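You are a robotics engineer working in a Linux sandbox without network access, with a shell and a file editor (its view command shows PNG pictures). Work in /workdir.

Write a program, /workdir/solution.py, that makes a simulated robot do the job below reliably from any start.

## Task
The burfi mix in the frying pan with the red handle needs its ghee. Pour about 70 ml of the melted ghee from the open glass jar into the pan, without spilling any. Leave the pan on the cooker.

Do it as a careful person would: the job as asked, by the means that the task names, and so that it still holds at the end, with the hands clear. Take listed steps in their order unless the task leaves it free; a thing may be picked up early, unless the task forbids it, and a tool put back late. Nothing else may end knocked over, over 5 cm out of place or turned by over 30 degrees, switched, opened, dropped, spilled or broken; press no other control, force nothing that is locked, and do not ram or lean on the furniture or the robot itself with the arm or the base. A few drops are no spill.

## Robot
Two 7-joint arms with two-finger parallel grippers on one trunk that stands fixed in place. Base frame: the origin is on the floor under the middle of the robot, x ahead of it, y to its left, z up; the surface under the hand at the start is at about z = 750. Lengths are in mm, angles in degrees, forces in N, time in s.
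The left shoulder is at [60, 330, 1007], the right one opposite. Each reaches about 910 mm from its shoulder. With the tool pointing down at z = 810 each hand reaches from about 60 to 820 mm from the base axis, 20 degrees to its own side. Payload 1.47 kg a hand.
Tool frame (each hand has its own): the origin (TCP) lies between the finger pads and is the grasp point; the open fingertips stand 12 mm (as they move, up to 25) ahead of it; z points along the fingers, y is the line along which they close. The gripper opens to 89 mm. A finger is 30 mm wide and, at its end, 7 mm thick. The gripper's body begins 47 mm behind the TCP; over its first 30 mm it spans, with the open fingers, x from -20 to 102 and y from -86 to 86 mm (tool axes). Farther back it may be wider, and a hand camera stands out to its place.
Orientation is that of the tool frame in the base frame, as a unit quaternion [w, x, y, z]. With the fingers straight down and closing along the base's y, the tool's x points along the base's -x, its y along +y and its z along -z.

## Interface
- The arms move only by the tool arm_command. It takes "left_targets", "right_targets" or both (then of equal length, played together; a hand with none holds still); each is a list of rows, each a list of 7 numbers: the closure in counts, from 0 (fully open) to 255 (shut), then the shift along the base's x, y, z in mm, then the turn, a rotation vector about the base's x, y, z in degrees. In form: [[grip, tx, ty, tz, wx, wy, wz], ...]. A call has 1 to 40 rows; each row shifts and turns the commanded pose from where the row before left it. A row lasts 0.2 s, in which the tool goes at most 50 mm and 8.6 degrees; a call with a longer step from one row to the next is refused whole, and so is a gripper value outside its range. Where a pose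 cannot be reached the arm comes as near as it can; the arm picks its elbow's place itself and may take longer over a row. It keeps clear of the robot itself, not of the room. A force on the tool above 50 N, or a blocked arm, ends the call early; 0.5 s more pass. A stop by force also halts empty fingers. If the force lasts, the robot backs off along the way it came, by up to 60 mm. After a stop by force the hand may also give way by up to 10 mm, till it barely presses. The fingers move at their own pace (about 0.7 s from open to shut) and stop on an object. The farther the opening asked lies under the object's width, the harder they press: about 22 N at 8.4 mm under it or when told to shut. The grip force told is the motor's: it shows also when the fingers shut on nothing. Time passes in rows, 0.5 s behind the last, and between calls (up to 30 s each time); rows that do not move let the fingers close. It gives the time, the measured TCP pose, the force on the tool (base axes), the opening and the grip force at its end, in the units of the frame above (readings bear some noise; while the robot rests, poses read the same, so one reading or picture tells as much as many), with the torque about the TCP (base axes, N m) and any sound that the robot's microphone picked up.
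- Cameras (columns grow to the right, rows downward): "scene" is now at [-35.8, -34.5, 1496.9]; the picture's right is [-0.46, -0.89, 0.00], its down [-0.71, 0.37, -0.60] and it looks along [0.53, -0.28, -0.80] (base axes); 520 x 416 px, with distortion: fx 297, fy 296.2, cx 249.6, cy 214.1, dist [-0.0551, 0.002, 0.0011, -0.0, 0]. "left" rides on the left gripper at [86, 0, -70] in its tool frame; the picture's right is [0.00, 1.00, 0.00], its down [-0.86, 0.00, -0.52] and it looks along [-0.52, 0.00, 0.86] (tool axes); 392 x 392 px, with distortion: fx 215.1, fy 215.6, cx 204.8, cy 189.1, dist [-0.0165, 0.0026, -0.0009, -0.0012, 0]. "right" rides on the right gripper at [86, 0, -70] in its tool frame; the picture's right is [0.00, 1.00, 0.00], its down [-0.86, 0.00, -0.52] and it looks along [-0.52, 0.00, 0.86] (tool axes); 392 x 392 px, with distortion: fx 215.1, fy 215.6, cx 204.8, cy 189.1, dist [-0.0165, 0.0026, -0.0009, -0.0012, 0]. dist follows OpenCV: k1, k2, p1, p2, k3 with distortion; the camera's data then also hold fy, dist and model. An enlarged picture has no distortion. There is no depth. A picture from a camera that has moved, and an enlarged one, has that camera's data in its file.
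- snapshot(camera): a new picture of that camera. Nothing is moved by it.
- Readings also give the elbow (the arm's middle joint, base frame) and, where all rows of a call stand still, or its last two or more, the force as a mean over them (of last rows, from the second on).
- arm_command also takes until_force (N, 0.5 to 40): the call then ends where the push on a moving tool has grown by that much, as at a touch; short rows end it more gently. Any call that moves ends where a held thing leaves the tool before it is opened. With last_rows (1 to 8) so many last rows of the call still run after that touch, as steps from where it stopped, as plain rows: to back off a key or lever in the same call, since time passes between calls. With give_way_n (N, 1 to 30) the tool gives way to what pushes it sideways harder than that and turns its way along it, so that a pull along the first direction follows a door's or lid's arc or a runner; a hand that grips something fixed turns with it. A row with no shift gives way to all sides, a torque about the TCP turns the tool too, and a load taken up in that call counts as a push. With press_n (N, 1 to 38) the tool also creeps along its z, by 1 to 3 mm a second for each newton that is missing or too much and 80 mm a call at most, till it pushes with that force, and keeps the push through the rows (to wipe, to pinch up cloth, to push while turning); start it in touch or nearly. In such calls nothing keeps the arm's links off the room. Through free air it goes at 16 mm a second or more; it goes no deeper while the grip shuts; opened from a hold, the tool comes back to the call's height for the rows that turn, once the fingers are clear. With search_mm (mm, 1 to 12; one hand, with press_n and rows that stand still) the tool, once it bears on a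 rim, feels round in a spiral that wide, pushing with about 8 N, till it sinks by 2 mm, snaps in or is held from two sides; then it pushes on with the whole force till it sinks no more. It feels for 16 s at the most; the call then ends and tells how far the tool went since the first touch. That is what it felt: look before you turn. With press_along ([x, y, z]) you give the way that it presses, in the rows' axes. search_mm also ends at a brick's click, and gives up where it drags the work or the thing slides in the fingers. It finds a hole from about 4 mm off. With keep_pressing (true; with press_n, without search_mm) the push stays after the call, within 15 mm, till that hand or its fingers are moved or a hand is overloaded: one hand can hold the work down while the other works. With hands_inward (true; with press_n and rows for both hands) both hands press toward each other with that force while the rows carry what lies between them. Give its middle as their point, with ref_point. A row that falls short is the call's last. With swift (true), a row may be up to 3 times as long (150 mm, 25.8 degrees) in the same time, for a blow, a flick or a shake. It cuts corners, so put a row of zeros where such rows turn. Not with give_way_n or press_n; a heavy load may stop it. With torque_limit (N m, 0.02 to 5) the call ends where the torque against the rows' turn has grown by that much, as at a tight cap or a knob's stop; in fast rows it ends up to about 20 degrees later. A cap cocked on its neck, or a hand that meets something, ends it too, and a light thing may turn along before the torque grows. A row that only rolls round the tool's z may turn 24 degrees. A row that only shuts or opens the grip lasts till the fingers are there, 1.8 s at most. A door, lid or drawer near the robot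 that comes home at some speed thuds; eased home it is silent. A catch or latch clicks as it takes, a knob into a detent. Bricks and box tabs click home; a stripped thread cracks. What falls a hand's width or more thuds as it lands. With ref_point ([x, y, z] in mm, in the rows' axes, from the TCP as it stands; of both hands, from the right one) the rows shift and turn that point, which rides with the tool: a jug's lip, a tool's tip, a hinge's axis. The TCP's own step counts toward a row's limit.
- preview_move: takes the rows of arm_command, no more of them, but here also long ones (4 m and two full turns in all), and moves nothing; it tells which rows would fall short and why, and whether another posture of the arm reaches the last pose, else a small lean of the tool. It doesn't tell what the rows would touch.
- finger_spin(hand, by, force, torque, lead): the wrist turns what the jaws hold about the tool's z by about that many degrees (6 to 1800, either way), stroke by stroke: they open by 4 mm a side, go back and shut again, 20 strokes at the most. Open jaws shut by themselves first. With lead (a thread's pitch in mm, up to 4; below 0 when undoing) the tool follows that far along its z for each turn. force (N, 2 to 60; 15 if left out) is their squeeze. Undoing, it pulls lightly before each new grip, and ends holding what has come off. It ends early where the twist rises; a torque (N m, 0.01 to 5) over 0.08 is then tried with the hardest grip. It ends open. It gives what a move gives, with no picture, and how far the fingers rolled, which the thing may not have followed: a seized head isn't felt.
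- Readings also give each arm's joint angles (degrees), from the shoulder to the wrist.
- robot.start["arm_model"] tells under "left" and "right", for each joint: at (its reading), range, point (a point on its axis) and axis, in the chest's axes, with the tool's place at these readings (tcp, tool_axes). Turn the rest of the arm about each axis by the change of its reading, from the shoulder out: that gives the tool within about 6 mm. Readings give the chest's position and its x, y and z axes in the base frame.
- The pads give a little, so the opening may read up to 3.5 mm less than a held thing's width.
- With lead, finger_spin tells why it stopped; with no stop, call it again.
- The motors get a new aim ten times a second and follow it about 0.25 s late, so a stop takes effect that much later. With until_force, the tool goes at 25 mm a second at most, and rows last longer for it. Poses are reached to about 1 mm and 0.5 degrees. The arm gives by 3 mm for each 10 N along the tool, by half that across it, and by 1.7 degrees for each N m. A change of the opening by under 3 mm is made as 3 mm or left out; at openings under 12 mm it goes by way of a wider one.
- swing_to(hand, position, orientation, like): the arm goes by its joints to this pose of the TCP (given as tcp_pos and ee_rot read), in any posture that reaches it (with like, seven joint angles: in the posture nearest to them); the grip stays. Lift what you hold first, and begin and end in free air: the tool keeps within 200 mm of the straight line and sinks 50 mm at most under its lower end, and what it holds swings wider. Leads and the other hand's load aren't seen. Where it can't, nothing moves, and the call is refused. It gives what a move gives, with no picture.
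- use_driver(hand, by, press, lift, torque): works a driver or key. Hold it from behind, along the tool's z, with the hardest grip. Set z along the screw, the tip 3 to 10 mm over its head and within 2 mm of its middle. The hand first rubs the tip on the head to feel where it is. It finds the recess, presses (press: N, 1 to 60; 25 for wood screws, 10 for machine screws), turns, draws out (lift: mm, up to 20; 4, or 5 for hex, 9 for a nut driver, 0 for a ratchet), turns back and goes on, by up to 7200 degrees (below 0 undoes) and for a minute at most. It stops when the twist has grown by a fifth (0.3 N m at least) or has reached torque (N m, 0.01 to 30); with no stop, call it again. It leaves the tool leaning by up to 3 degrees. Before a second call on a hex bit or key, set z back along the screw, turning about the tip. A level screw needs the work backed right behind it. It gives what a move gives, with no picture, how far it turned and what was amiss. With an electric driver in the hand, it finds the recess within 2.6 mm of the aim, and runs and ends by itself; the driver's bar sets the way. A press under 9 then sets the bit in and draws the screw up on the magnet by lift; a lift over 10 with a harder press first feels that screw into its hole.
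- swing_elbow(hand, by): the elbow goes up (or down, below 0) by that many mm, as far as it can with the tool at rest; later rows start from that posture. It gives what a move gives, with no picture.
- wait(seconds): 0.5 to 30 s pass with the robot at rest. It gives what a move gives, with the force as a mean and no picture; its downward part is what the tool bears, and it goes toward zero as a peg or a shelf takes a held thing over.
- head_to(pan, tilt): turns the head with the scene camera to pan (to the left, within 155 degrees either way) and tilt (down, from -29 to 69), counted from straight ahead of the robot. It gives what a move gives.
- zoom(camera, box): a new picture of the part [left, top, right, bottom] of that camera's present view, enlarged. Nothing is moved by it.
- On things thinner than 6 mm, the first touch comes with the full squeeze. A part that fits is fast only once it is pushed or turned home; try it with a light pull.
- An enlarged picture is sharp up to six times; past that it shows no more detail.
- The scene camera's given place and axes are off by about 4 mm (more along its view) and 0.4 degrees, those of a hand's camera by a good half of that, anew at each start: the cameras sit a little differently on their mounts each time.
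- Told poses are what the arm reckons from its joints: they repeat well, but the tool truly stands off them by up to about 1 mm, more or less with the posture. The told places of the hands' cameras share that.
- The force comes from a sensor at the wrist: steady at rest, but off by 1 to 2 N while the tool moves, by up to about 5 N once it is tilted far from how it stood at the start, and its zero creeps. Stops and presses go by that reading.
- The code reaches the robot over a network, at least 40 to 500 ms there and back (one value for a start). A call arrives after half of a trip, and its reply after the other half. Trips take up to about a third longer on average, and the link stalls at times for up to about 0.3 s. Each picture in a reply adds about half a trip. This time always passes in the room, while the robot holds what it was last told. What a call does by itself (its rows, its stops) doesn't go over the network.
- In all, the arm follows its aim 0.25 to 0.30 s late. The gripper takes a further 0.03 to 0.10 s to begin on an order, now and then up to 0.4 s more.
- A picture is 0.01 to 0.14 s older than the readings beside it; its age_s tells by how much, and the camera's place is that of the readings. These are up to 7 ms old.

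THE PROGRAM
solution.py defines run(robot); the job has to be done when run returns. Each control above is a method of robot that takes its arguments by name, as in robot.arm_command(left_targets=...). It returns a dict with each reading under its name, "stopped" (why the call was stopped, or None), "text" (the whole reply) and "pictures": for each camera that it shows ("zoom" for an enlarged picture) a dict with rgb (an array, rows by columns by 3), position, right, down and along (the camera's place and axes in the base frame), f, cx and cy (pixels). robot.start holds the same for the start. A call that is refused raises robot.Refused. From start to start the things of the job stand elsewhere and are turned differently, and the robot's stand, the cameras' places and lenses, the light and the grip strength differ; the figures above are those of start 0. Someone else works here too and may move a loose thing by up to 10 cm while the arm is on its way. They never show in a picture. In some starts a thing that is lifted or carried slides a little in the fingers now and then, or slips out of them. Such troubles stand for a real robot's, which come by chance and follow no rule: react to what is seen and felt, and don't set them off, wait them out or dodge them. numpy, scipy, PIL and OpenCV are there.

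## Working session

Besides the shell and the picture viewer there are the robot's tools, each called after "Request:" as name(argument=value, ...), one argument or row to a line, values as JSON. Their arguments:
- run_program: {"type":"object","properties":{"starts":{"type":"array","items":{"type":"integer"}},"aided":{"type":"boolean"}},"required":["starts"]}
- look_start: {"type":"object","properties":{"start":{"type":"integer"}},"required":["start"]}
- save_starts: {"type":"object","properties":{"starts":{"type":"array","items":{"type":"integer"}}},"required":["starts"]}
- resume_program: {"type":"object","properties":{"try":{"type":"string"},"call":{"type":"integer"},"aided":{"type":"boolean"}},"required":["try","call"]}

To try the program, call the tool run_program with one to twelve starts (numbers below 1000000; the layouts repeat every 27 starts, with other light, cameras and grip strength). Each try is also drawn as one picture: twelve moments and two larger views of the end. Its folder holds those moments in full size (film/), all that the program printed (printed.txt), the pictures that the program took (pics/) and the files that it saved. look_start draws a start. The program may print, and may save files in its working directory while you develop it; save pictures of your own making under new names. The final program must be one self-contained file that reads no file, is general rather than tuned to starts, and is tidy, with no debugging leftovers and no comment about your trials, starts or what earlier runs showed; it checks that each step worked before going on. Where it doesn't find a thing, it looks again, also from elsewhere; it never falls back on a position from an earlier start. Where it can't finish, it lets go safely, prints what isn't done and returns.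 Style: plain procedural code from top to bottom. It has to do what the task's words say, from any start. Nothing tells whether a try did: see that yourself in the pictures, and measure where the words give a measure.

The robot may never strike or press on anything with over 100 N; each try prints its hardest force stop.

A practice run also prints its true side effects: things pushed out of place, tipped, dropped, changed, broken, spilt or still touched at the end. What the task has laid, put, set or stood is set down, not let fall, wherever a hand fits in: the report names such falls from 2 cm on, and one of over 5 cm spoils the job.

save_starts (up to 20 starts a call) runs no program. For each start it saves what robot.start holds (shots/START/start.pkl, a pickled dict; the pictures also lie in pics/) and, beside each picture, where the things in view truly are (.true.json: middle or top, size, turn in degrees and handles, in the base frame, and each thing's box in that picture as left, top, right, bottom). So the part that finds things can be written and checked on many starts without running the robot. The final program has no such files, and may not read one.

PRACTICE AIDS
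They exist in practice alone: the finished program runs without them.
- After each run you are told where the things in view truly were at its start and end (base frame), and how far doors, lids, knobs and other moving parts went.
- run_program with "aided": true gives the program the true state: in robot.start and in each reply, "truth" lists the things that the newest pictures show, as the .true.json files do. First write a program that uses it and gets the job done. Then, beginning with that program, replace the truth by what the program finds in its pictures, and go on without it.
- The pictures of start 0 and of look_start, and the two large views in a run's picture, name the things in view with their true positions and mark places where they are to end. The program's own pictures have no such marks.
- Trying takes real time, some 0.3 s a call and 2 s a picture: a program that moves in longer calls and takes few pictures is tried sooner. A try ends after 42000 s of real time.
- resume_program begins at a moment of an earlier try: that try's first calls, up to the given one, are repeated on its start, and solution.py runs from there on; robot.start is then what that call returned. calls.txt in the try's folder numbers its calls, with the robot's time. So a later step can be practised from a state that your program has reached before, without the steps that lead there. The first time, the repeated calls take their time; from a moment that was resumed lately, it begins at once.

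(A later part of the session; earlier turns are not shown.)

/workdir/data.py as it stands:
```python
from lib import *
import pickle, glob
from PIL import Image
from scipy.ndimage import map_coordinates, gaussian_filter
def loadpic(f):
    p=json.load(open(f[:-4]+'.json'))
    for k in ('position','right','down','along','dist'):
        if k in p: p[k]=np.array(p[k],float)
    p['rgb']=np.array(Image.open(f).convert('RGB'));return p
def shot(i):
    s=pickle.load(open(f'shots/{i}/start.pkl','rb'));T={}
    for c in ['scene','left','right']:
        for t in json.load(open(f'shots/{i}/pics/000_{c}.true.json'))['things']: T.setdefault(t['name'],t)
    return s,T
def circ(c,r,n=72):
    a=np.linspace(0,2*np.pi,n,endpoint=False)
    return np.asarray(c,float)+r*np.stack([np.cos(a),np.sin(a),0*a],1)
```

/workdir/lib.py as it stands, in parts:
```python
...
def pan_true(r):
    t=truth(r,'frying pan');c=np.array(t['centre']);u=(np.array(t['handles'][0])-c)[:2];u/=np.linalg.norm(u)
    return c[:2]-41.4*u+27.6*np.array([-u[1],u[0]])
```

View /workdir/pics/a.png

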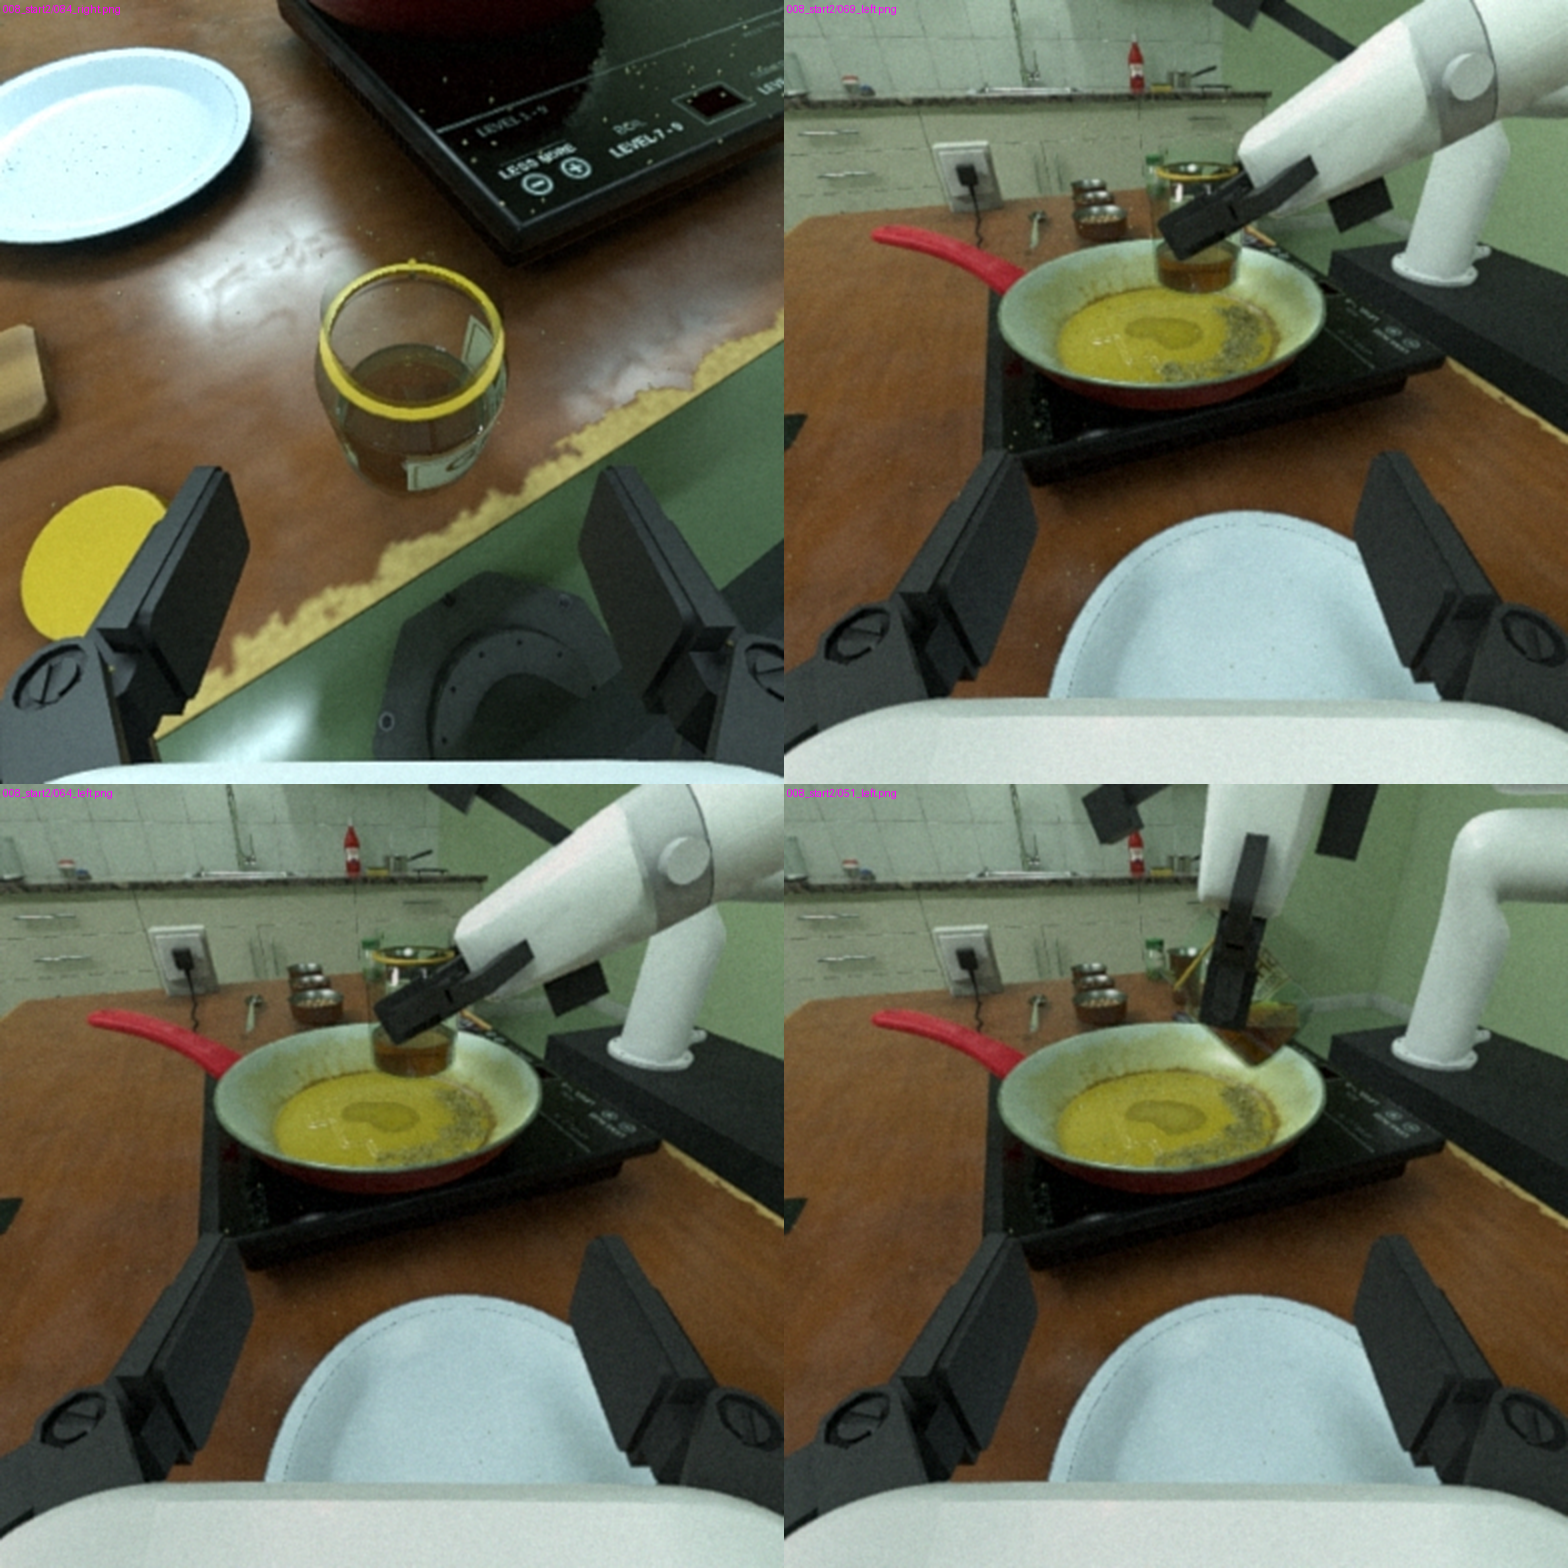

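```bash
cd /workdir; python3 -c "
from PIL import Image
im=Image.new('RGB',(1600,800))
im.paste(Image.open('runs/004_start2/film.png').crop((760,600,1160,1000)).resize((800,800),Image.LANCZOS),(0,0))
im.paste(Image.open('runs/006_start1/pics/141_right.png').resize((800,800),Image.LANCZOS),(800,0))
im.save('pics/a.png')"; ls -l --time-style=full-iso runs/004_start*/printed.txt runs/004_start*/solution.py runs/00[357]*/{printed.txt,solution.py} | awk '{print $7,$9}'
```

```text
09:34:22.464419985 runs/003_start1/printed.txt
09:34:03.353430754 runs/003_start1/solution.py
09:36:49.469959233 runs/004_start1/printed.txt
09:36:49.210572818 runs/004_start1/solution.py
09:36:51.946155825 runs/004_start2/printed.txt
09:36:51.690483730 runs/004_start2/solution.py
09:36:50.332078711 runs/004_start3/printed.txt
09:36:50.062649867 runs/004_start3/solution.py
09:43:02.793388621 runs/005_start9/printed.txt
09:42:40.843558909 runs/005_start9/solution.py
11:20:46.903767183 runs/007_start2/printed.txt
11:20:08.176118691 runs/007_start2/solution.py
```

View /workdir/pics/a.png

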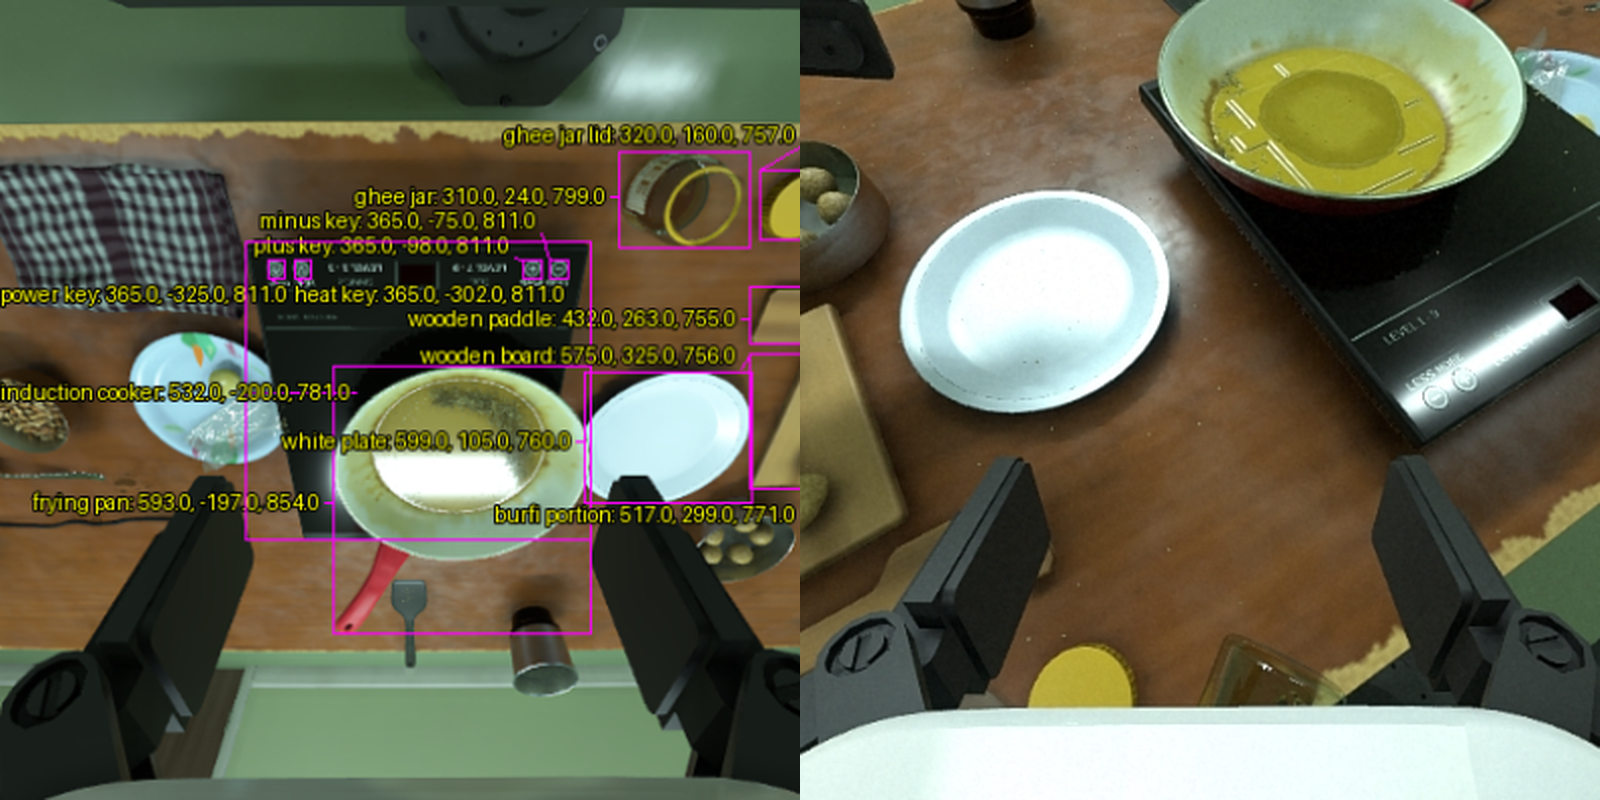

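```bash
cd /workdir; mkdir -p src; cat > src/a_head.py <<'E'
"""Pour about 70 ml of ghee from the open jar into the frying pan, then put the jar back.

The right hand takes the jar from the side, so that its camera looks down through the mouth.
The size of the liquid's disc in that view gives the level; the level gives the tilt at which
just the dose runs out. Lengths are in mm, angles in degrees, volumes in ml.
"""
import cv2
import numpy as np
from scipy.spatial.transform import Rotation

DOSE = 70.0
TABLE_Z = 750.0

# The jar, with heights counted from its foot.
JAR_RADIUS = 34.0
JAR_HEIGHT = 98.0
LIP_RADIUS = 25.0
RING_RADIUS = 27.3
RING_TUBE = 1.7
RING_HEIGHT = 83.0
BORE_RADIUS = 31.0
FLOOR_HEIGHT = 3.0

# The pan and the cooker, with heights counted from the table.
PAN_RADIUS = 131.0
RIM_HEIGHT = 107.0
HANDLE_HEIGHT = 145.0
COOKER_HEIGHT = 62.0

UP = np.array([0.0, 0.0, 1.0])
AROUND = np.linspace(0, 2 * np.pi, 120, endpoint=False)
SPOKES = np.column_stack([np.cos(AROUND), np.sin(AROUND), np.zeros_like(AROUND)])


class Trouble(Exception):
    """A step did not work, and the job cannot go on."""

E
cat > src/b_see.py <<'E'

# ---------------------------------------------------------------- seeing

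def project(picture, points):
    """Pixels (column, row) of points of the base frame."""
    ray = np.asarray(points, float) - picture["position"]
    depth = np.maximum(ray @ picture["along"], 1.0)
    x, y = ray @ picture["right"] / depth, ray @ picture["down"] / depth
    if picture.get("dist") is not None:
        k1, k2, p1, p2, k3 = picture["dist"]
        r2 = np.minimum(x * x + y * y, 2.5)
        gain = 1 + r2 * (k1 + r2 * (k2 + r2 * k3))
        x, y = (x * gain + 2 * p1 * x * y + p2 * (r2 + 2 * x * x),
                y * gain + 2 * p2 * x * y + p1 * (r2 + 2 * y * y))
    return np.stack([picture["cx"] + picture["f"] * x,
                     picture["cy"] + picture.get("fy", picture["f"]) * y], axis=-1)


def colours_at(picture, points):
    """Colours at a two-dimensional array of points, and which of them are in view."""
    pixels = project(picture, points).astype(np.float32)
    rows, columns = picture["rgb"].shape[:2]
    seen = ((pixels >= 0) & (pixels <= [columns - 1, rows - 1])).all(axis=-1)
    colours = cv2.remap(picture["rgb"].astype(np.float32), pixels[..., 0], pixels[..., 1],
                        cv2.INTER_LINEAR, borderMode=cv2.BORDER_REPLICATE)
    return colours, seen


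def level_grid(centre, reach, step):
    """A square of points on the level plane through centre."""
    side = np.arange(-reach, reach + step / 2, step)
    x, y = np.meshgrid(side, side, indexing="ij")
    return centre + np.stack([x, y, np.zeros_like(x)], axis=-1)


def yellowness(colours):
    """About 0.6 on the jar's ring and under 0.3 on wood, in bright and in dim light."""
    red, green, blue = np.moveaxis(colours, -1, 0)
    return (np.minimum(red, green) - blue) / (np.maximum(red, green) + 20)


def radial_step(values, half):
    """Outer minus inner value, half samples to either side along each spoke."""
    padded = np.pad(values, [(0, 0), (half, half)] + [(0, 0)] * (values.ndim - 2), mode="edge")
    return padded[:, 2 * half:] - padded[:, :-2 * half]


def ring_response(colours, step):
    """High along a thin yellow band that differs from what lies on both of its sides."""
    shade = np.log(colours + 15)
    edge = np.tanh(np.linalg.norm(radial_step(shade, max(1, round(0.5 / step))), axis=-1) / 0.5)
    tube = round(RING_TUBE / step)
    edge = np.pad(edge, [(0, 0), (tube, tube)])
    both = np.sqrt(edge[:, 2 * tube:] * edge[:, :-2 * tube])
    return both * np.clip((yellowness(colours) - 0.25) / 0.2, 0, 1)


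def disc_response(colours, step):
    """High where the dark liquid inside gives way to a lighter background outside."""
    shade = np.log(colours[..., 0] + colours[..., 1] + 20)
    return np.tanh(np.maximum(radial_step(shade, 3), -0.05) / 0.3)


def rim_response(colours, step):
    """High where the pan's pale lining inside gives way to something darker outside."""
    shade = np.log(colours[..., 1] + 15)
    return np.tanh(np.maximum(-radial_step(shade, 2), -0.1) / 0.4)


def fit_circle(picture, response, centre, smallest, largest, slack, step):
    """The level circle near centre with the most response: its centre, radius and score."""
    centre = np.array(centre, float)
    for slack, pitch in ((slack, max(slack / 10, step)), (max(slack / 8, 3 * step), step / 2)):
        pad = int(np.ceil(2 * slack / step)) + 1
        count = int((largest - smallest) / step) + 1
        radii = smallest + step * np.arange(-pad, count + pad)
        colours, seen = colours_at(picture, centre + radii[:, None] * SPOKES[:, None])
        field = (response(colours, step) * seen).astype(np.float32)
        field = cv2.GaussianBlur(field, (0, 1), max(0.5 * pitch / step, 0.7))
        shifts = level_grid(np.zeros(3), slack, pitch).reshape(-1, 3)
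        along = shifts @ SPOKES.T
        across2 = (shifts ** 2).sum(axis=1)[:, None] - along ** 2
        offsets = np.rint((along - across2 / (smallest + largest)) / step).astype(int)
        windows = np.lib.stride_tricks.sliding_window_view(field, count, axis=1)
        votes = windows[np.arange(len(SPOKES)), np.clip(offsets + pad, 0, 2 * pad)].mean(axis=1)
        shift, index = np.unravel_index(np.argmax(votes), votes.shape)
        centre += shifts[shift]
        radius, score = smallest + step * index, float(votes[shift, index])
        if 0 < index < count - 1:
            before, after = votes[shift, index - 1], votes[shift, index + 1]
            radius += step * (after - before) / (2 * (2 * score - before - after) + 1e-9)
        smallest, largest = radius - max(slack / 8, 4 * step), radius + max(slack / 8, 4 * step)
    return centre, radius, score


def at_true_size(picture, centre, radius, true_radius):
    """Where on its line of sight a circle of known size lies."""
    return picture["position"] + (centre - picture["position"]) * true_radius / radius


def circle_mean(image, radius):
    """For each pixel, the image's mean on the circle of that radius around it."""
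    side = np.arange(-int(radius) - 2, int(radius) + 3)
    kernel = np.maximum(1 - abs(np.hypot(*np.meshgrid(side, side)) - radius), 0)
    return cv2.filter2D(image.astype(np.float32), -1, kernel / kernel.sum())


def find_ring(picture, near, reach):
    """The middle of the yellow ring on the neck of the standing jar, or None."""
    grid = level_grid(near, reach + JAR_RADIUS, 1.0)
    colours, seen = colours_at(picture, grid)
    yellow = cv2.GaussianBlur((yellowness(colours) * seen).astype(np.float32), (0, 0), 0.8)
    thin = cv2.morphologyEx(yellow, cv2.MORPH_TOPHAT, cv2.getStructuringElement(cv2.MORPH_ELLIPSE, (11, 11)))
    votes = circle_mean(np.clip((thin - 0.04) / 0.15, 0, 1), RING_RADIUS)
    best = np.unravel_index(np.argmax(votes), votes.shape)
    return (grid[best], float(votes[best]))


def find_pan(picture, near, reach):
    """The middle of the pan's rim and the far end of its red handle, or None."""
    step = 3.0
    grid = level_grid(near, reach + 2.3 * PAN_RADIUS, step)
    colours, seen = colours_at(picture, grid)
    red, green, blue = np.moveaxis(colours, -1, 0)
    pale = (green > 0.85 * red) & (green > blue + 4) & (green > 60) & seen
    votes = circle_mean(pale, (PAN_RADIUS - 8) / step) - circle_mean(pale, (PAN_RADIUS + 8) / step)
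    best = np.unravel_index(np.argmax(votes), votes.shape)
    centre, radius, score = fit_circle(picture, rim_response, grid[best], PAN_RADIUS - 12, PAN_RADIUS + 12, 15, 1.0)
    is_red = (red > 2.2 * green + 8) & (blue > 0.75 * green) & seen
    distance = np.linalg.norm(grid - centre, axis=-1)
    handle = grid[is_red & (distance > PAN_RADIUS + 15) & (distance < 2.5 * PAN_RADIUS)]
    return centre, radius, score, float(votes[best]), len(handle), np.median(handle, axis=0) if len(handle) else centre

E
cat > tscene.py <<'E'
from data import *
exec(open('src/a_head.py').read()+open('src/b_see.py').read())
import time
for i in range(40):
    s,T=shot(i);p=s['pictures']['scene']
    t0=time.time();j,v=find_ring(p,np.array([450,0,833.]),420);t1=time.time()
    c,r,sc,vo,n,h=find_pan(p,np.array([500,-100,857.]),350);t2=time.time()
    P=pan_true({'truth':list(T.values())});H=np.array(T['frying pan']['handles'][0])
    print(i,j[:2]-T['ghee jar']['centre'][:2],round(v,2),'| pan',c[:2]-P,round(r,1),round(sc,2),round(vo,2),n,(h-H)[:2].round(),round(t1-t0,2),round(t2-t1,2))
E
python3 tscene.py
```

```text
0 [1. 1.] 0.23 | pan [-4.06  4.98] 130.6 0.68 0.72 321 [-2. -6.] 0.21 0.04
1 [150. 369.] 0.15 | pan [5.5  0.72] 132.1 0.71 0.56 247 [19.  7.] 0.12 0.04
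2 [3. 3.] 0.15 | pan [1.77 2.13] 132.4 0.66 0.55 32 [ 8. 13.] 0.12 0.04
3 [9. 0.] 0.12 | pan [11.05 -0.98] 134.1 0.76 0.96 262 [  3. -18.] 0.1 0.04
4 [ 102. -446.] 0.09 | pan [16.86 -5.68] 135.8 0.76 0.91 284 [ 10. -10.] 0.1 0.04
5 [0. 9.] 0.18 | pan [-2.13  5.83] 132.6 0.71 0.78 294 [ 8. -4.] 0.1 0.04
6 [-134. -533.] 0.15 | pan [ 0.33 -0.4 ] 133.5 0.6 0.57 368 [16. -7.] 0.1 0.04
7 [ -55. -115.] 0.12 | pan [1.3 0.3] 132.1 0.59 0.68 372 [12. -3.] 0.1 0.04
8 [-119. -434.] 0.12 | pan [-1.57 -1.27] 132.1 0.71 0.66 321 [  4. -10.] 0.1 0.04
9 [ 4. -4.] 0.12 | pan [-2.26 -7.16] 131.3 0.55 0.72 340 [ 18. -14.] 0.11 0.04
10 [-113. -221.] 0.16 | pan [7.67 9.65] 132.2 0.63 0.59 201 [14. 26.] 0.1 0.04
11 [ 127. -444.] 0.13 | pan [7.81 5.36] 131.5 0.71 0.87 248 [13.  2.] 0.1 0.04
12 [-201. -506.] 0.11 | pan [0.17 2.02] 131.6 0.69 0.87 271 [ 22. -12.] 0.11 0.04
13 [2. 2.] 0.17 | pan [ 1.22 -0.55] 132.5 0.75 0.66 257 [ 14. -15.] 0.11 0.04
14 [-149. -370.] 0.17 | pan [12.62 -4.76] 131.2 0.62 0.68 267 [ 31. -16.] 0.1 0.04
15 [-183. -493.] 0.15 | pan [-0.72 -3.83] 131.1 0.74 0.9 328 [ 1. -2.] 0.14 0.05
16 [12.  3.] 0.13 | pan [15.53 -1.61] 134.5 0.61 0.55 343 [25. 14.] 0.1 0.04
17 [-8.  2.] 0.14 | pan [-3.56  2.88] 130.7 0.57 0.74 301 [ 8. -6.] 0.1 0.04
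18 [4. 9.] 0.19 | pan [5.21 5.51] 132.2 0.46 0.62 306 [18.  2.] 0.1 0.04
19 [  98. -450.] 0.1 | pan [-3.63  0.04] 131.6 0.64 0.91 278 [  8. -15.] 0.1 0.04
20 [-119.  241.] 0.2 | pan [15.53  0.59] 132.8 0.63 0.81 367 [29. -5.] 0.09 0.04
21 [12.  5.] 0.13 | pan [11.38  3.74] 132.3 0.69 0.77 254 [ 27. -12.] 0.1 0.04
22 [6. 0.] 0.14 | pan [4.99 0.25] 132.9 0.71 1.0 363 [20. -1.] 0.1 0.04
23 [-213. -655.] 0.13 | pan [7.71 4.55] 132.5 0.43 0.55 322 [19. -2.] 0.12 0.05
24 [-65. -46.] 0.14 | pan [8.45 3.85] 132.3 0.68 0.65 261 [23. 11.] 0.1 0.04
25 [-47. -53.] 0.14 | pan [11.01 -1.05] 134.4 0.67 0.51 399 [32. -5.] 0.16 0.05
26 [-128.   55.] 0.1 | pan [6.74 7.71] 132.0 0.69 0.92 224 [-12.  24.] 0.1 0.04
27 [15.  0.] 0.24 | pan [15.94  1.16] 133.4 0.66 0.75 313 [ 17. -12.] 0.1 0.04
28 [-120. -114.] 0.11 | pan [-5.5  -6.28] 131.9 0.65 0.55 74 [-17.  43.] 0.1 0.04
29 [-59.  46.] 0.11 | pan [10.77  8.63] 132.8 0.7 0.62 310 [12. 16.] 0.09 0.04
30 [163. 364.] 0.15 | pan [ 3.05 -6.48] 133.3 0.77 0.99 311 [  6. -21.] 0.09 0.04
31 [ -79. -255.] 0.16 | pan [18.86 -2.68] 134.5 0.76 0.69 11 [ 49. -13.] 0.11 0.04
32 [-158.  192.] 0.11 | pan [-10.79   1.72] 131.4 0.66 0.89 317 [ -1. -14.] 0.09 0.04
33 [ 1. -2.] 0.24 | pan [-0.67 -2.4 ] 131.7 0.68 0.91 272 [  1. -19.] 0.09 0.04
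34 [8. 9.] 0.14 | pan [2.8 7.8] 131.8 0.54 0.58 319 [15.  6.] 0.1 0.04
35 [-163. -486.] 0.11 | pan [9.43 5.23] 134.2 0.7 0.84 303 [13. -4.] 0.09 0.04
36 [ 4. -3.] 0.25 | pan [ 2.98 -5.02] 132.5 0.55 0.58 287 [ 24. -15.] 0.1 0.04
37 [-112. -283.] 0.1 | pan [10.67  0.65] 133.3 0.59 0.56 346 [24.  5.] 0.1 0.04
38 [3. 9.] 0.13 | pan [3.31 3.36] 132.4 0.72 0.85 255 [ 4. -1.] 0.09 0.04
39 [-42. -11.] 0.21 | pan [3.67 0.52] 131.1 0.5 0.63 291 [ 22. -12.] 0.09 0.04
```

```bash
cd /workdir && ls && cat lib.py && cat t3.py && cat data.py && cat tscene.py && cat src/a_head.py && cat src/b_see.py
```

```text
data.py
fitpan.py
fitpan2.py
fitring.py
kin.py
lib.py
mont.py
pics
plot.py
runs
shots
solution.py
src
start0
summ.py
t1.py
t2.py
t3.py
tscene.py
import numpy as np, json, cv2
from scipy.spatial.transform import Rotation as Rot
np.set_printoptions(precision=2,suppress=True,linewidth=200)
def ori(psi,phi):
    a,b=np.radians([psi,phi])
    z=np.array([np.cos(b)*np.cos(a),np.cos(b)*np.sin(a),-np.sin(b)]);x=np.array([np.sin(b)*np.cos(a),np.sin(b)*np.sin(a),np.cos(b)])
    return np.column_stack([x,np.cross(z,x),z])
def quat(R): return [float(v) for v in Rot.from_matrix(R).as_quat(scalar_first=True)]
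def pose(r,h): return np.array(r[h+'_tcp_pos']),Rot.from_quat(r[h+'_ee_rot'],scalar_first=True).as_matrix()
def brief(r,h='right'):
    print(r['clock'],r['stopped'],r[h+'_tcp_pos'],r[h+'_ee_rot'],'F',r[h+'_contact_force'],r.get(h+'_mean force'),'T',r[h+'_wrist_torque'],'open',r[h+'_opening'],r[h+'_grasp_force'],'q',r[h+'_joint angles'])
def rows(p0,R0,p1,R1,g,step=25,turn=5):
    w=Rot.from_matrix(R1@R0.T).as_rotvec(degrees=True);d=np.asarray(p1)-p0
    n=max(1,int(np.ceil(max(np.linalg.norm(d)/step,np.linalg.norm(w)/turn))))
    return [[g]+[float(v) for v in np.r_[d,w]/n]]*n
def move(robot,r,h,p,R,g,step=25,turn=5,**kw):
    p0,R0=pose(r,h);rw=rows(p0,R0,p,R,g,step,turn)
    for i in range(0,len(rw),40):
        r=robot.arm_command(**{h+'_targets':rw[i:i+40]},**kw)
        if r['stopped']: break
    brief(r,h)
    return r
def proj(p,X):
    d=np.asarray(X,float)-p['position']
    x=d@p['right']/(d@p['along']);y=d@p['down']/(d@p['along'])
    if 'dist' in p:
        k1,k2,p1,p2,k3=p['dist'];r2=x*x+y*y;k=1+k1*r2+k2*r2*r2+k3*r2**3
        x,y=x*k+2*p1*x*y+p2*(r2+2*x*x),y*k+p1*(r2+2*y*y)+2*p2*x*y
    return np.stack([p['cx']+p['f']*x,p['cy']+p.get('fy',p['f'])*y],-1)
def zoom_at(robot,cam,X,half):
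    p=robot.snapshot(camera=cam)['pictures'][cam]
    u,v=proj(p,X);h=half*p['f']/np.linalg.norm(np.array(X)-p['position'])
    H,W=p['rgb'].shape[:2]
    return robot.zoom(camera=cam,box=[int(max(0,u-h*W/H)),int(max(0,v-h)),int(min(W,u+h*W/H)),int(min(H,v+h))])['pictures']['zoom']
def truth(r,name): return [t for t in r['truth'] if t['name']==name][0]
def pan_true(r):
    t=truth(r,'frying pan');c=np.array(t['centre']);u=(np.array(t['handles'][0])-c)[:2];u/=np.linalg.norm(u)
    return c[:2]-41.4*u+27.6*np.array([-u[1],u[0]])
def run(robot):
    r=robot.start
    J=np.array(truth(r,'ghee jar')['centre']);P=pan_true(r)
    psi,phi=-30,31
    Lp,LR=np.array([330,520,1150]),pose(r,'left')[1]
    r=move(robot,r,'left',Lp,LR,0,step=45);lq=r['left_joint angles']
    R=ori(psi,phi);G=np.array([J[0],J[1],802])-3*R[:,2]
    r=robot.swing_to(hand='right',position=[350,-100,1050],orientation=quat(ori(-30,50)),like=[65,10,0,130,-50,65,140]);brief(r)
    r=move(robot,r,'right',G-70*R[:,2],R,0,step=40)
    r=move(robot,r,'right',G,R,0,step=15)
    r=robot.wait(seconds=1.5);brief(r)
    r=robot.arm_command(right_targets=[[255,0,0,0,0,0,0]]*2);brief(r)
    box=[105,150,305,350]
    robot.zoom(camera='right',box=box)
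    r=move(robot,r,'right',G+[0,0,15],R,255,step=5)
    r=robot.wait(seconds=1.5);brief(r)
    r=move(robot,r,'right',G+[0,0,170],R,255,step=15)
    fw=np.array([np.cos(np.radians(psi)),np.sin(np.radians(psi)),0])
    lipT=R.T@(np.array([J[0],J[1],848])+26*fw-G)
    midT=R.T@(np.array([J[0],J[1],799])-G)
    def at(tilt):
        Rt=ori(psi,phi+tilt);t=np.radians(tilt)
        lip=np.r_[P,max(890,870+98*np.cos(t)+9*np.sin(t))]
        return lip-Rt@lipT,Rt
    r=move(robot,r,'right',at(0)[0]+[0,0,40],R,255,step=15)
    r=move(robot,r,'right',*at(0),255,step=15)
    r=robot.swing_to(hand='left',position=[float(P[0]+70),float(P[1]+260),920],orientation=quat(ori(-110,5)));brief(r,'left')
    def look():
        p,Rt=pose(r,'right')
        robot.zoom(camera='right',box=box)
        zoom_at(robot,'left',p+Rt@midT,68)
    r=robot.wait(seconds=1.5);brief(r)
    look()
    for t in (20,40,60,68,78):
        r=move(robot,r,'right',*at(t),255,step=10,turn=2 if t<70 else .6)
    for k in range(3):
        r=robot.wait(seconds=.5);print('   ',r['clock'],r['right_mean force'],r['text'][-200:] if 'sound' in r['text'] else '')
        look()
        r=robot.wait(seconds=2.5);print('   ',r['clock'],r['right_mean force'])
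    for t in (68,50):
        r=move(robot,r,'right',*at(t),255,step=15,turn=2)
    look()
    for t in (25,0):
        r=move(robot,r,'right',*at(t),255,step=15,turn=3)
    for k in (1,5,15):
        r=robot.wait(seconds=k);brief(r)
        look()
    r=robot.swing_to(hand='left',position=[float(v) for v in Lp],orientation=quat(LR),like=lq);brief(r,'left')
    r=move(robot,r,'right',at(0)[0]+[0,0,40],R,255,step=15)
    r=move(robot,r,'right',G+[0,0,170],R,255,step=15)
    r=move(robot,r,'right',G+[0,0,10],R,255,step=15)
    assert np.linalg.norm(pose(r,'right')[0]-G)<15
    r=robot.wait(seconds=1.5);brief(r)
    r=move(robot,r,'right',G+[0,0,-5],R,255,step=2,until_force=3)
    print(r['text'])
    r=robot.arm_command(right_targets=[[0,0,0,0,0,0,0]]*2);brief(r)
    r=robot.wait(seconds=1.5);brief(r)
    robot.zoom(camera='right',box=box)
    r=move(robot,r,'right',G-70*R[:,2],R,0,step=15)
    zoom_at(robot,'right',J+[0,0,15],60)
from lib import *
import pickle, glob
from PIL import Image
from scipy.ndimage import map_coordinates, gaussian_filter
def loadpic(f):
    p=json.load(open(f[:-4]+'.json'))
    for k in ('position','right','down','along','dist'):
        if k in p: p[k]=np.array(p[k],float)
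    p['rgb']=np.array(Image.open(f).convert('RGB'));return p
def shot(i):
    s=pickle.load(open(f'shots/{i}/start.pkl','rb'));T={}
    for c in ['scene','left','right']:
        for t in json.load(open(f'shots/{i}/pics/000_{c}.true.json'))['things']: T.setdefault(t['name'],t)
    return s,T
def circ(c,r,n=72):
    a=np.linspace(0,2*np.pi,n,endpoint=False)
    return np.asarray(c,float)+r*np.stack([np.cos(a),np.sin(a),0*a],1)
from data import *
exec(open('src/a_head.py').read()+open('src/b_see.py').read())
import time
for i in range(40):
    s,T=shot(i);p=s['pictures']['scene']
    t0=time.time();j,v=find_ring(p,np.array([450,0,833.]),420);t1=time.time()
    c,r,sc,vo,n,h=find_pan(p,np.array([500,-100,857.]),350);t2=time.time()
    P=pan_true({'truth':list(T.values())});H=np.array(T['frying pan']['handles'][0])
    print(i,j[:2]-T['ghee jar']['centre'][:2],round(v,2),'| pan',c[:2]-P,round(r,1),round(sc,2),round(vo,2),n,(h-H)[:2].round(),round(t1-t0,2),round(t2-t1,2))
"""Pour about 70 ml of ghee from the open jar into the frying pan, then put the jar back.

The right hand takes the jar from the side, so that its camera looks down through the mouth.
The size of the liquid's disc in that view gives the level; the level gives the tilt at which
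just the dose runs out. Lengths are in mm, angles in degrees, volumes in ml.
"""
import cv2
import numpy as np
from scipy.spatial.transform import Rotation

DOSE = 70.0
TABLE_Z = 750.0

# The jar, with heights counted from its foot.
JAR_RADIUS = 34.0
JAR_HEIGHT = 98.0
LIP_RADIUS = 25.0
RING_RADIUS = 27.3
RING_TUBE = 1.7
RING_HEIGHT = 83.0
BORE_RADIUS = 31.0
FLOOR_HEIGHT = 3.0

# The pan and the cooker, with heights counted from the table.
PAN_RADIUS = 131.0
RIM_HEIGHT = 107.0
HANDLE_HEIGHT = 145.0
COOKER_HEIGHT = 62.0

UP = np.array([0.0, 0.0, 1.0])
AROUND = np.linspace(0, 2 * np.pi, 120, endpoint=False)
SPOKES = np.column_stack([np.cos(AROUND), np.sin(AROUND), np.zeros_like(AROUND)])


class Trouble(Exception):
    """A step did not work, and the job cannot go on."""


# ---------------------------------------------------------------- seeing

def project(picture, points):
    """Pixels (column, row) of points of the base frame."""
    ray = np.asarray(points, float) - picture["position"]
    depth = np.maximum(ray @ picture["along"], 1.0)
    x, y = ray @ picture["right"] / depth, ray @ picture["down"] / depth
    if picture.get("dist") is not None:
        k1, k2, p1, p2, k3 = picture["dist"]
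        r2 = np.minimum(x * x + y * y, 2.5)
        gain = 1 + r2 * (k1 + r2 * (k2 + r2 * k3))
        x, y = (x * gain + 2 * p1 * x * y + p2 * (r2 + 2 * x * x),
                y * gain + 2 * p2 * x * y + p1 * (r2 + 2 * y * y))
    return np.stack([picture["cx"] + picture["f"] * x,
                     picture["cy"] + picture.get("fy", picture["f"]) * y], axis=-1)


def colours_at(picture, points):
    """Colours at a two-dimensional array of points, and which of them are in view."""
    pixels = project(picture, points).astype(np.float32)
    rows, columns = picture["rgb"].shape[:2]
    seen = ((pixels >= 0) & (pixels <= [columns - 1, rows - 1])).all(axis=-1)
    colours = cv2.remap(picture["rgb"].astype(np.float32), pixels[..., 0], pixels[..., 1],
                        cv2.INTER_LINEAR, borderMode=cv2.BORDER_REPLICATE)
    return colours, seen


def level_grid(centre, reach, step):
    """A square of points on the level plane through centre."""
    side = np.arange(-reach, reach + step / 2, step)
    x, y = np.meshgrid(side, side, indexing="ij")
    return centre + np.stack([x, y, np.zeros_like(x)], axis=-1)


def yellowness(colours):
    """About 0.6 on the jar's ring and under 0.3 on wood, in bright and in dim light."""
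    red, green, blue = np.moveaxis(colours, -1, 0)
    return (np.minimum(red, green) - blue) / (np.maximum(red, green) + 20)


def radial_step(values, half):
    """Outer minus inner value, half samples to either side along each spoke."""
    padded = np.pad(values, [(0, 0), (half, half)] + [(0, 0)] * (values.ndim - 2), mode="edge")
    return padded[:, 2 * half:] - padded[:, :-2 * half]


def ring_response(colours, step):
    """High along a thin yellow band that differs from what lies on both of its sides."""
    shade = np.log(colours + 15)
    edge = np.tanh(np.linalg.norm(radial_step(shade, max(1, round(0.5 / step))), axis=-1) / 0.5)
    tube = round(RING_TUBE / step)
    edge = np.pad(edge, [(0, 0), (tube, tube)])
    both = np.sqrt(edge[:, 2 * tube:] * edge[:, :-2 * tube])
    return both * np.clip((yellowness(colours) - 0.25) / 0.2, 0, 1)


def disc_response(colours, step):
    """High where the dark liquid inside gives way to a lighter background outside."""
    shade = np.log(colours[..., 0] + colours[..., 1] + 20)
    return np.tanh(np.maximum(radial_step(shade, 3), -0.05) / 0.3)


def rim_response(colours, step):
    """High where the pan's pale lining inside gives way to something darker outside."""
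    shade = np.log(colours[..., 1] + 15)
    return np.tanh(np.maximum(-radial_step(shade, 2), -0.1) / 0.4)


def fit_circle(picture, response, centre, smallest, largest, slack, step):
    """The level circle near centre with the most response: its centre, radius and score."""
    centre = np.array(centre, float)
    for slack, pitch in ((slack, max(slack / 10, step)), (max(slack / 8, 3 * step), step / 2)):
        pad = int(np.ceil(2 * slack / step)) + 1
        count = int((largest - smallest) / step) + 1
        radii = smallest + step * np.arange(-pad, count + pad)
        colours, seen = colours_at(picture, centre + radii[:, None] * SPOKES[:, None])
        field = (response(colours, step) * seen).astype(np.float32)
        field = cv2.GaussianBlur(field, (0, 1), max(0.5 * pitch / step, 0.7))
        shifts = level_grid(np.zeros(3), slack, pitch).reshape(-1, 3)
        along = shifts @ SPOKES.T
        across2 = (shifts ** 2).sum(axis=1)[:, None] - along ** 2
        offsets = np.rint((along - across2 / (smallest + largest)) / step).astype(int)
        windows = np.lib.stride_tricks.sliding_window_view(field, count, axis=1)
        votes = windows[np.arange(len(SPOKES)), np.clip(offsets + pad, 0, 2 * pad)].mean(axis=1)
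        shift, index = np.unravel_index(np.argmax(votes), votes.shape)
        centre += shifts[shift]
        radius, score = smallest + step * index, float(votes[shift, index])
        if 0 < index < count - 1:
            before, after = votes[shift, index - 1], votes[shift, index + 1]
            radius += step * (after - before) / (2 * (2 * score - before - after) + 1e-9)
        smallest, largest = radius - max(slack / 8, 4 * step), radius + max(slack / 8, 4 * step)
    return centre, radius, score


def at_true_size(picture, centre, radius, true_radius):
    """Where on its line of sight a circle of known size lies."""
    return picture["position"] + (centre - picture["position"]) * true_radius / radius


def circle_mean(image, radius):
    """For each pixel, the image's mean on the circle of that radius around it."""
    side = np.arange(-int(radius) - 2, int(radius) + 3)
    kernel = np.maximum(1 - abs(np.hypot(*np.meshgrid(side, side)) - radius), 0)
    return cv2.filter2D(image.astype(np.float32), -1, kernel / kernel.sum())


def find_ring(picture, near, reach):
    """The middle of the yellow ring on the neck of the standing jar, or None."""
    grid = level_grid(near, reach + JAR_RADIUS, 1.0)
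    colours, seen = colours_at(picture, grid)
    yellow = cv2.GaussianBlur((yellowness(colours) * seen).astype(np.float32), (0, 0), 0.8)
    thin = cv2.morphologyEx(yellow, cv2.MORPH_TOPHAT, cv2.getStructuringElement(cv2.MORPH_ELLIPSE, (11, 11)))
    votes = circle_mean(np.clip((thin - 0.04) / 0.15, 0, 1), RING_RADIUS)
    best = np.unravel_index(np.argmax(votes), votes.shape)
    return (grid[best], float(votes[best]))


def find_pan(picture, near, reach):
    """The middle of the pan's rim and the far end of its red handle, or None."""
    step = 3.0
    grid = level_grid(near, reach + 2.3 * PAN_RADIUS, step)
    colours, seen = colours_at(picture, grid)
    red, green, blue = np.moveaxis(colours, -1, 0)
    pale = (green > 0.85 * red) & (green > blue + 4) & (green > 60) & seen
    votes = circle_mean(pale, (PAN_RADIUS - 8) / step) - circle_mean(pale, (PAN_RADIUS + 8) / step)
    best = np.unravel_index(np.argmax(votes), votes.shape)
    centre, radius, score = fit_circle(picture, rim_response, grid[best], PAN_RADIUS - 12, PAN_RADIUS + 12, 15, 1.0)
    is_red = (red > 2.2 * green + 8) & (blue > 0.75 * green) & seen
    distance = np.linalg.norm(grid - centre, axis=-1)
    handle = grid[is_red & (distance > PAN_RADIUS + 15) & (distance < 2.5 * PAN_RADIUS)]
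    return centre, radius, score, float(votes[best]), len(handle), np.median(handle, axis=0) if len(handle) else centre
```

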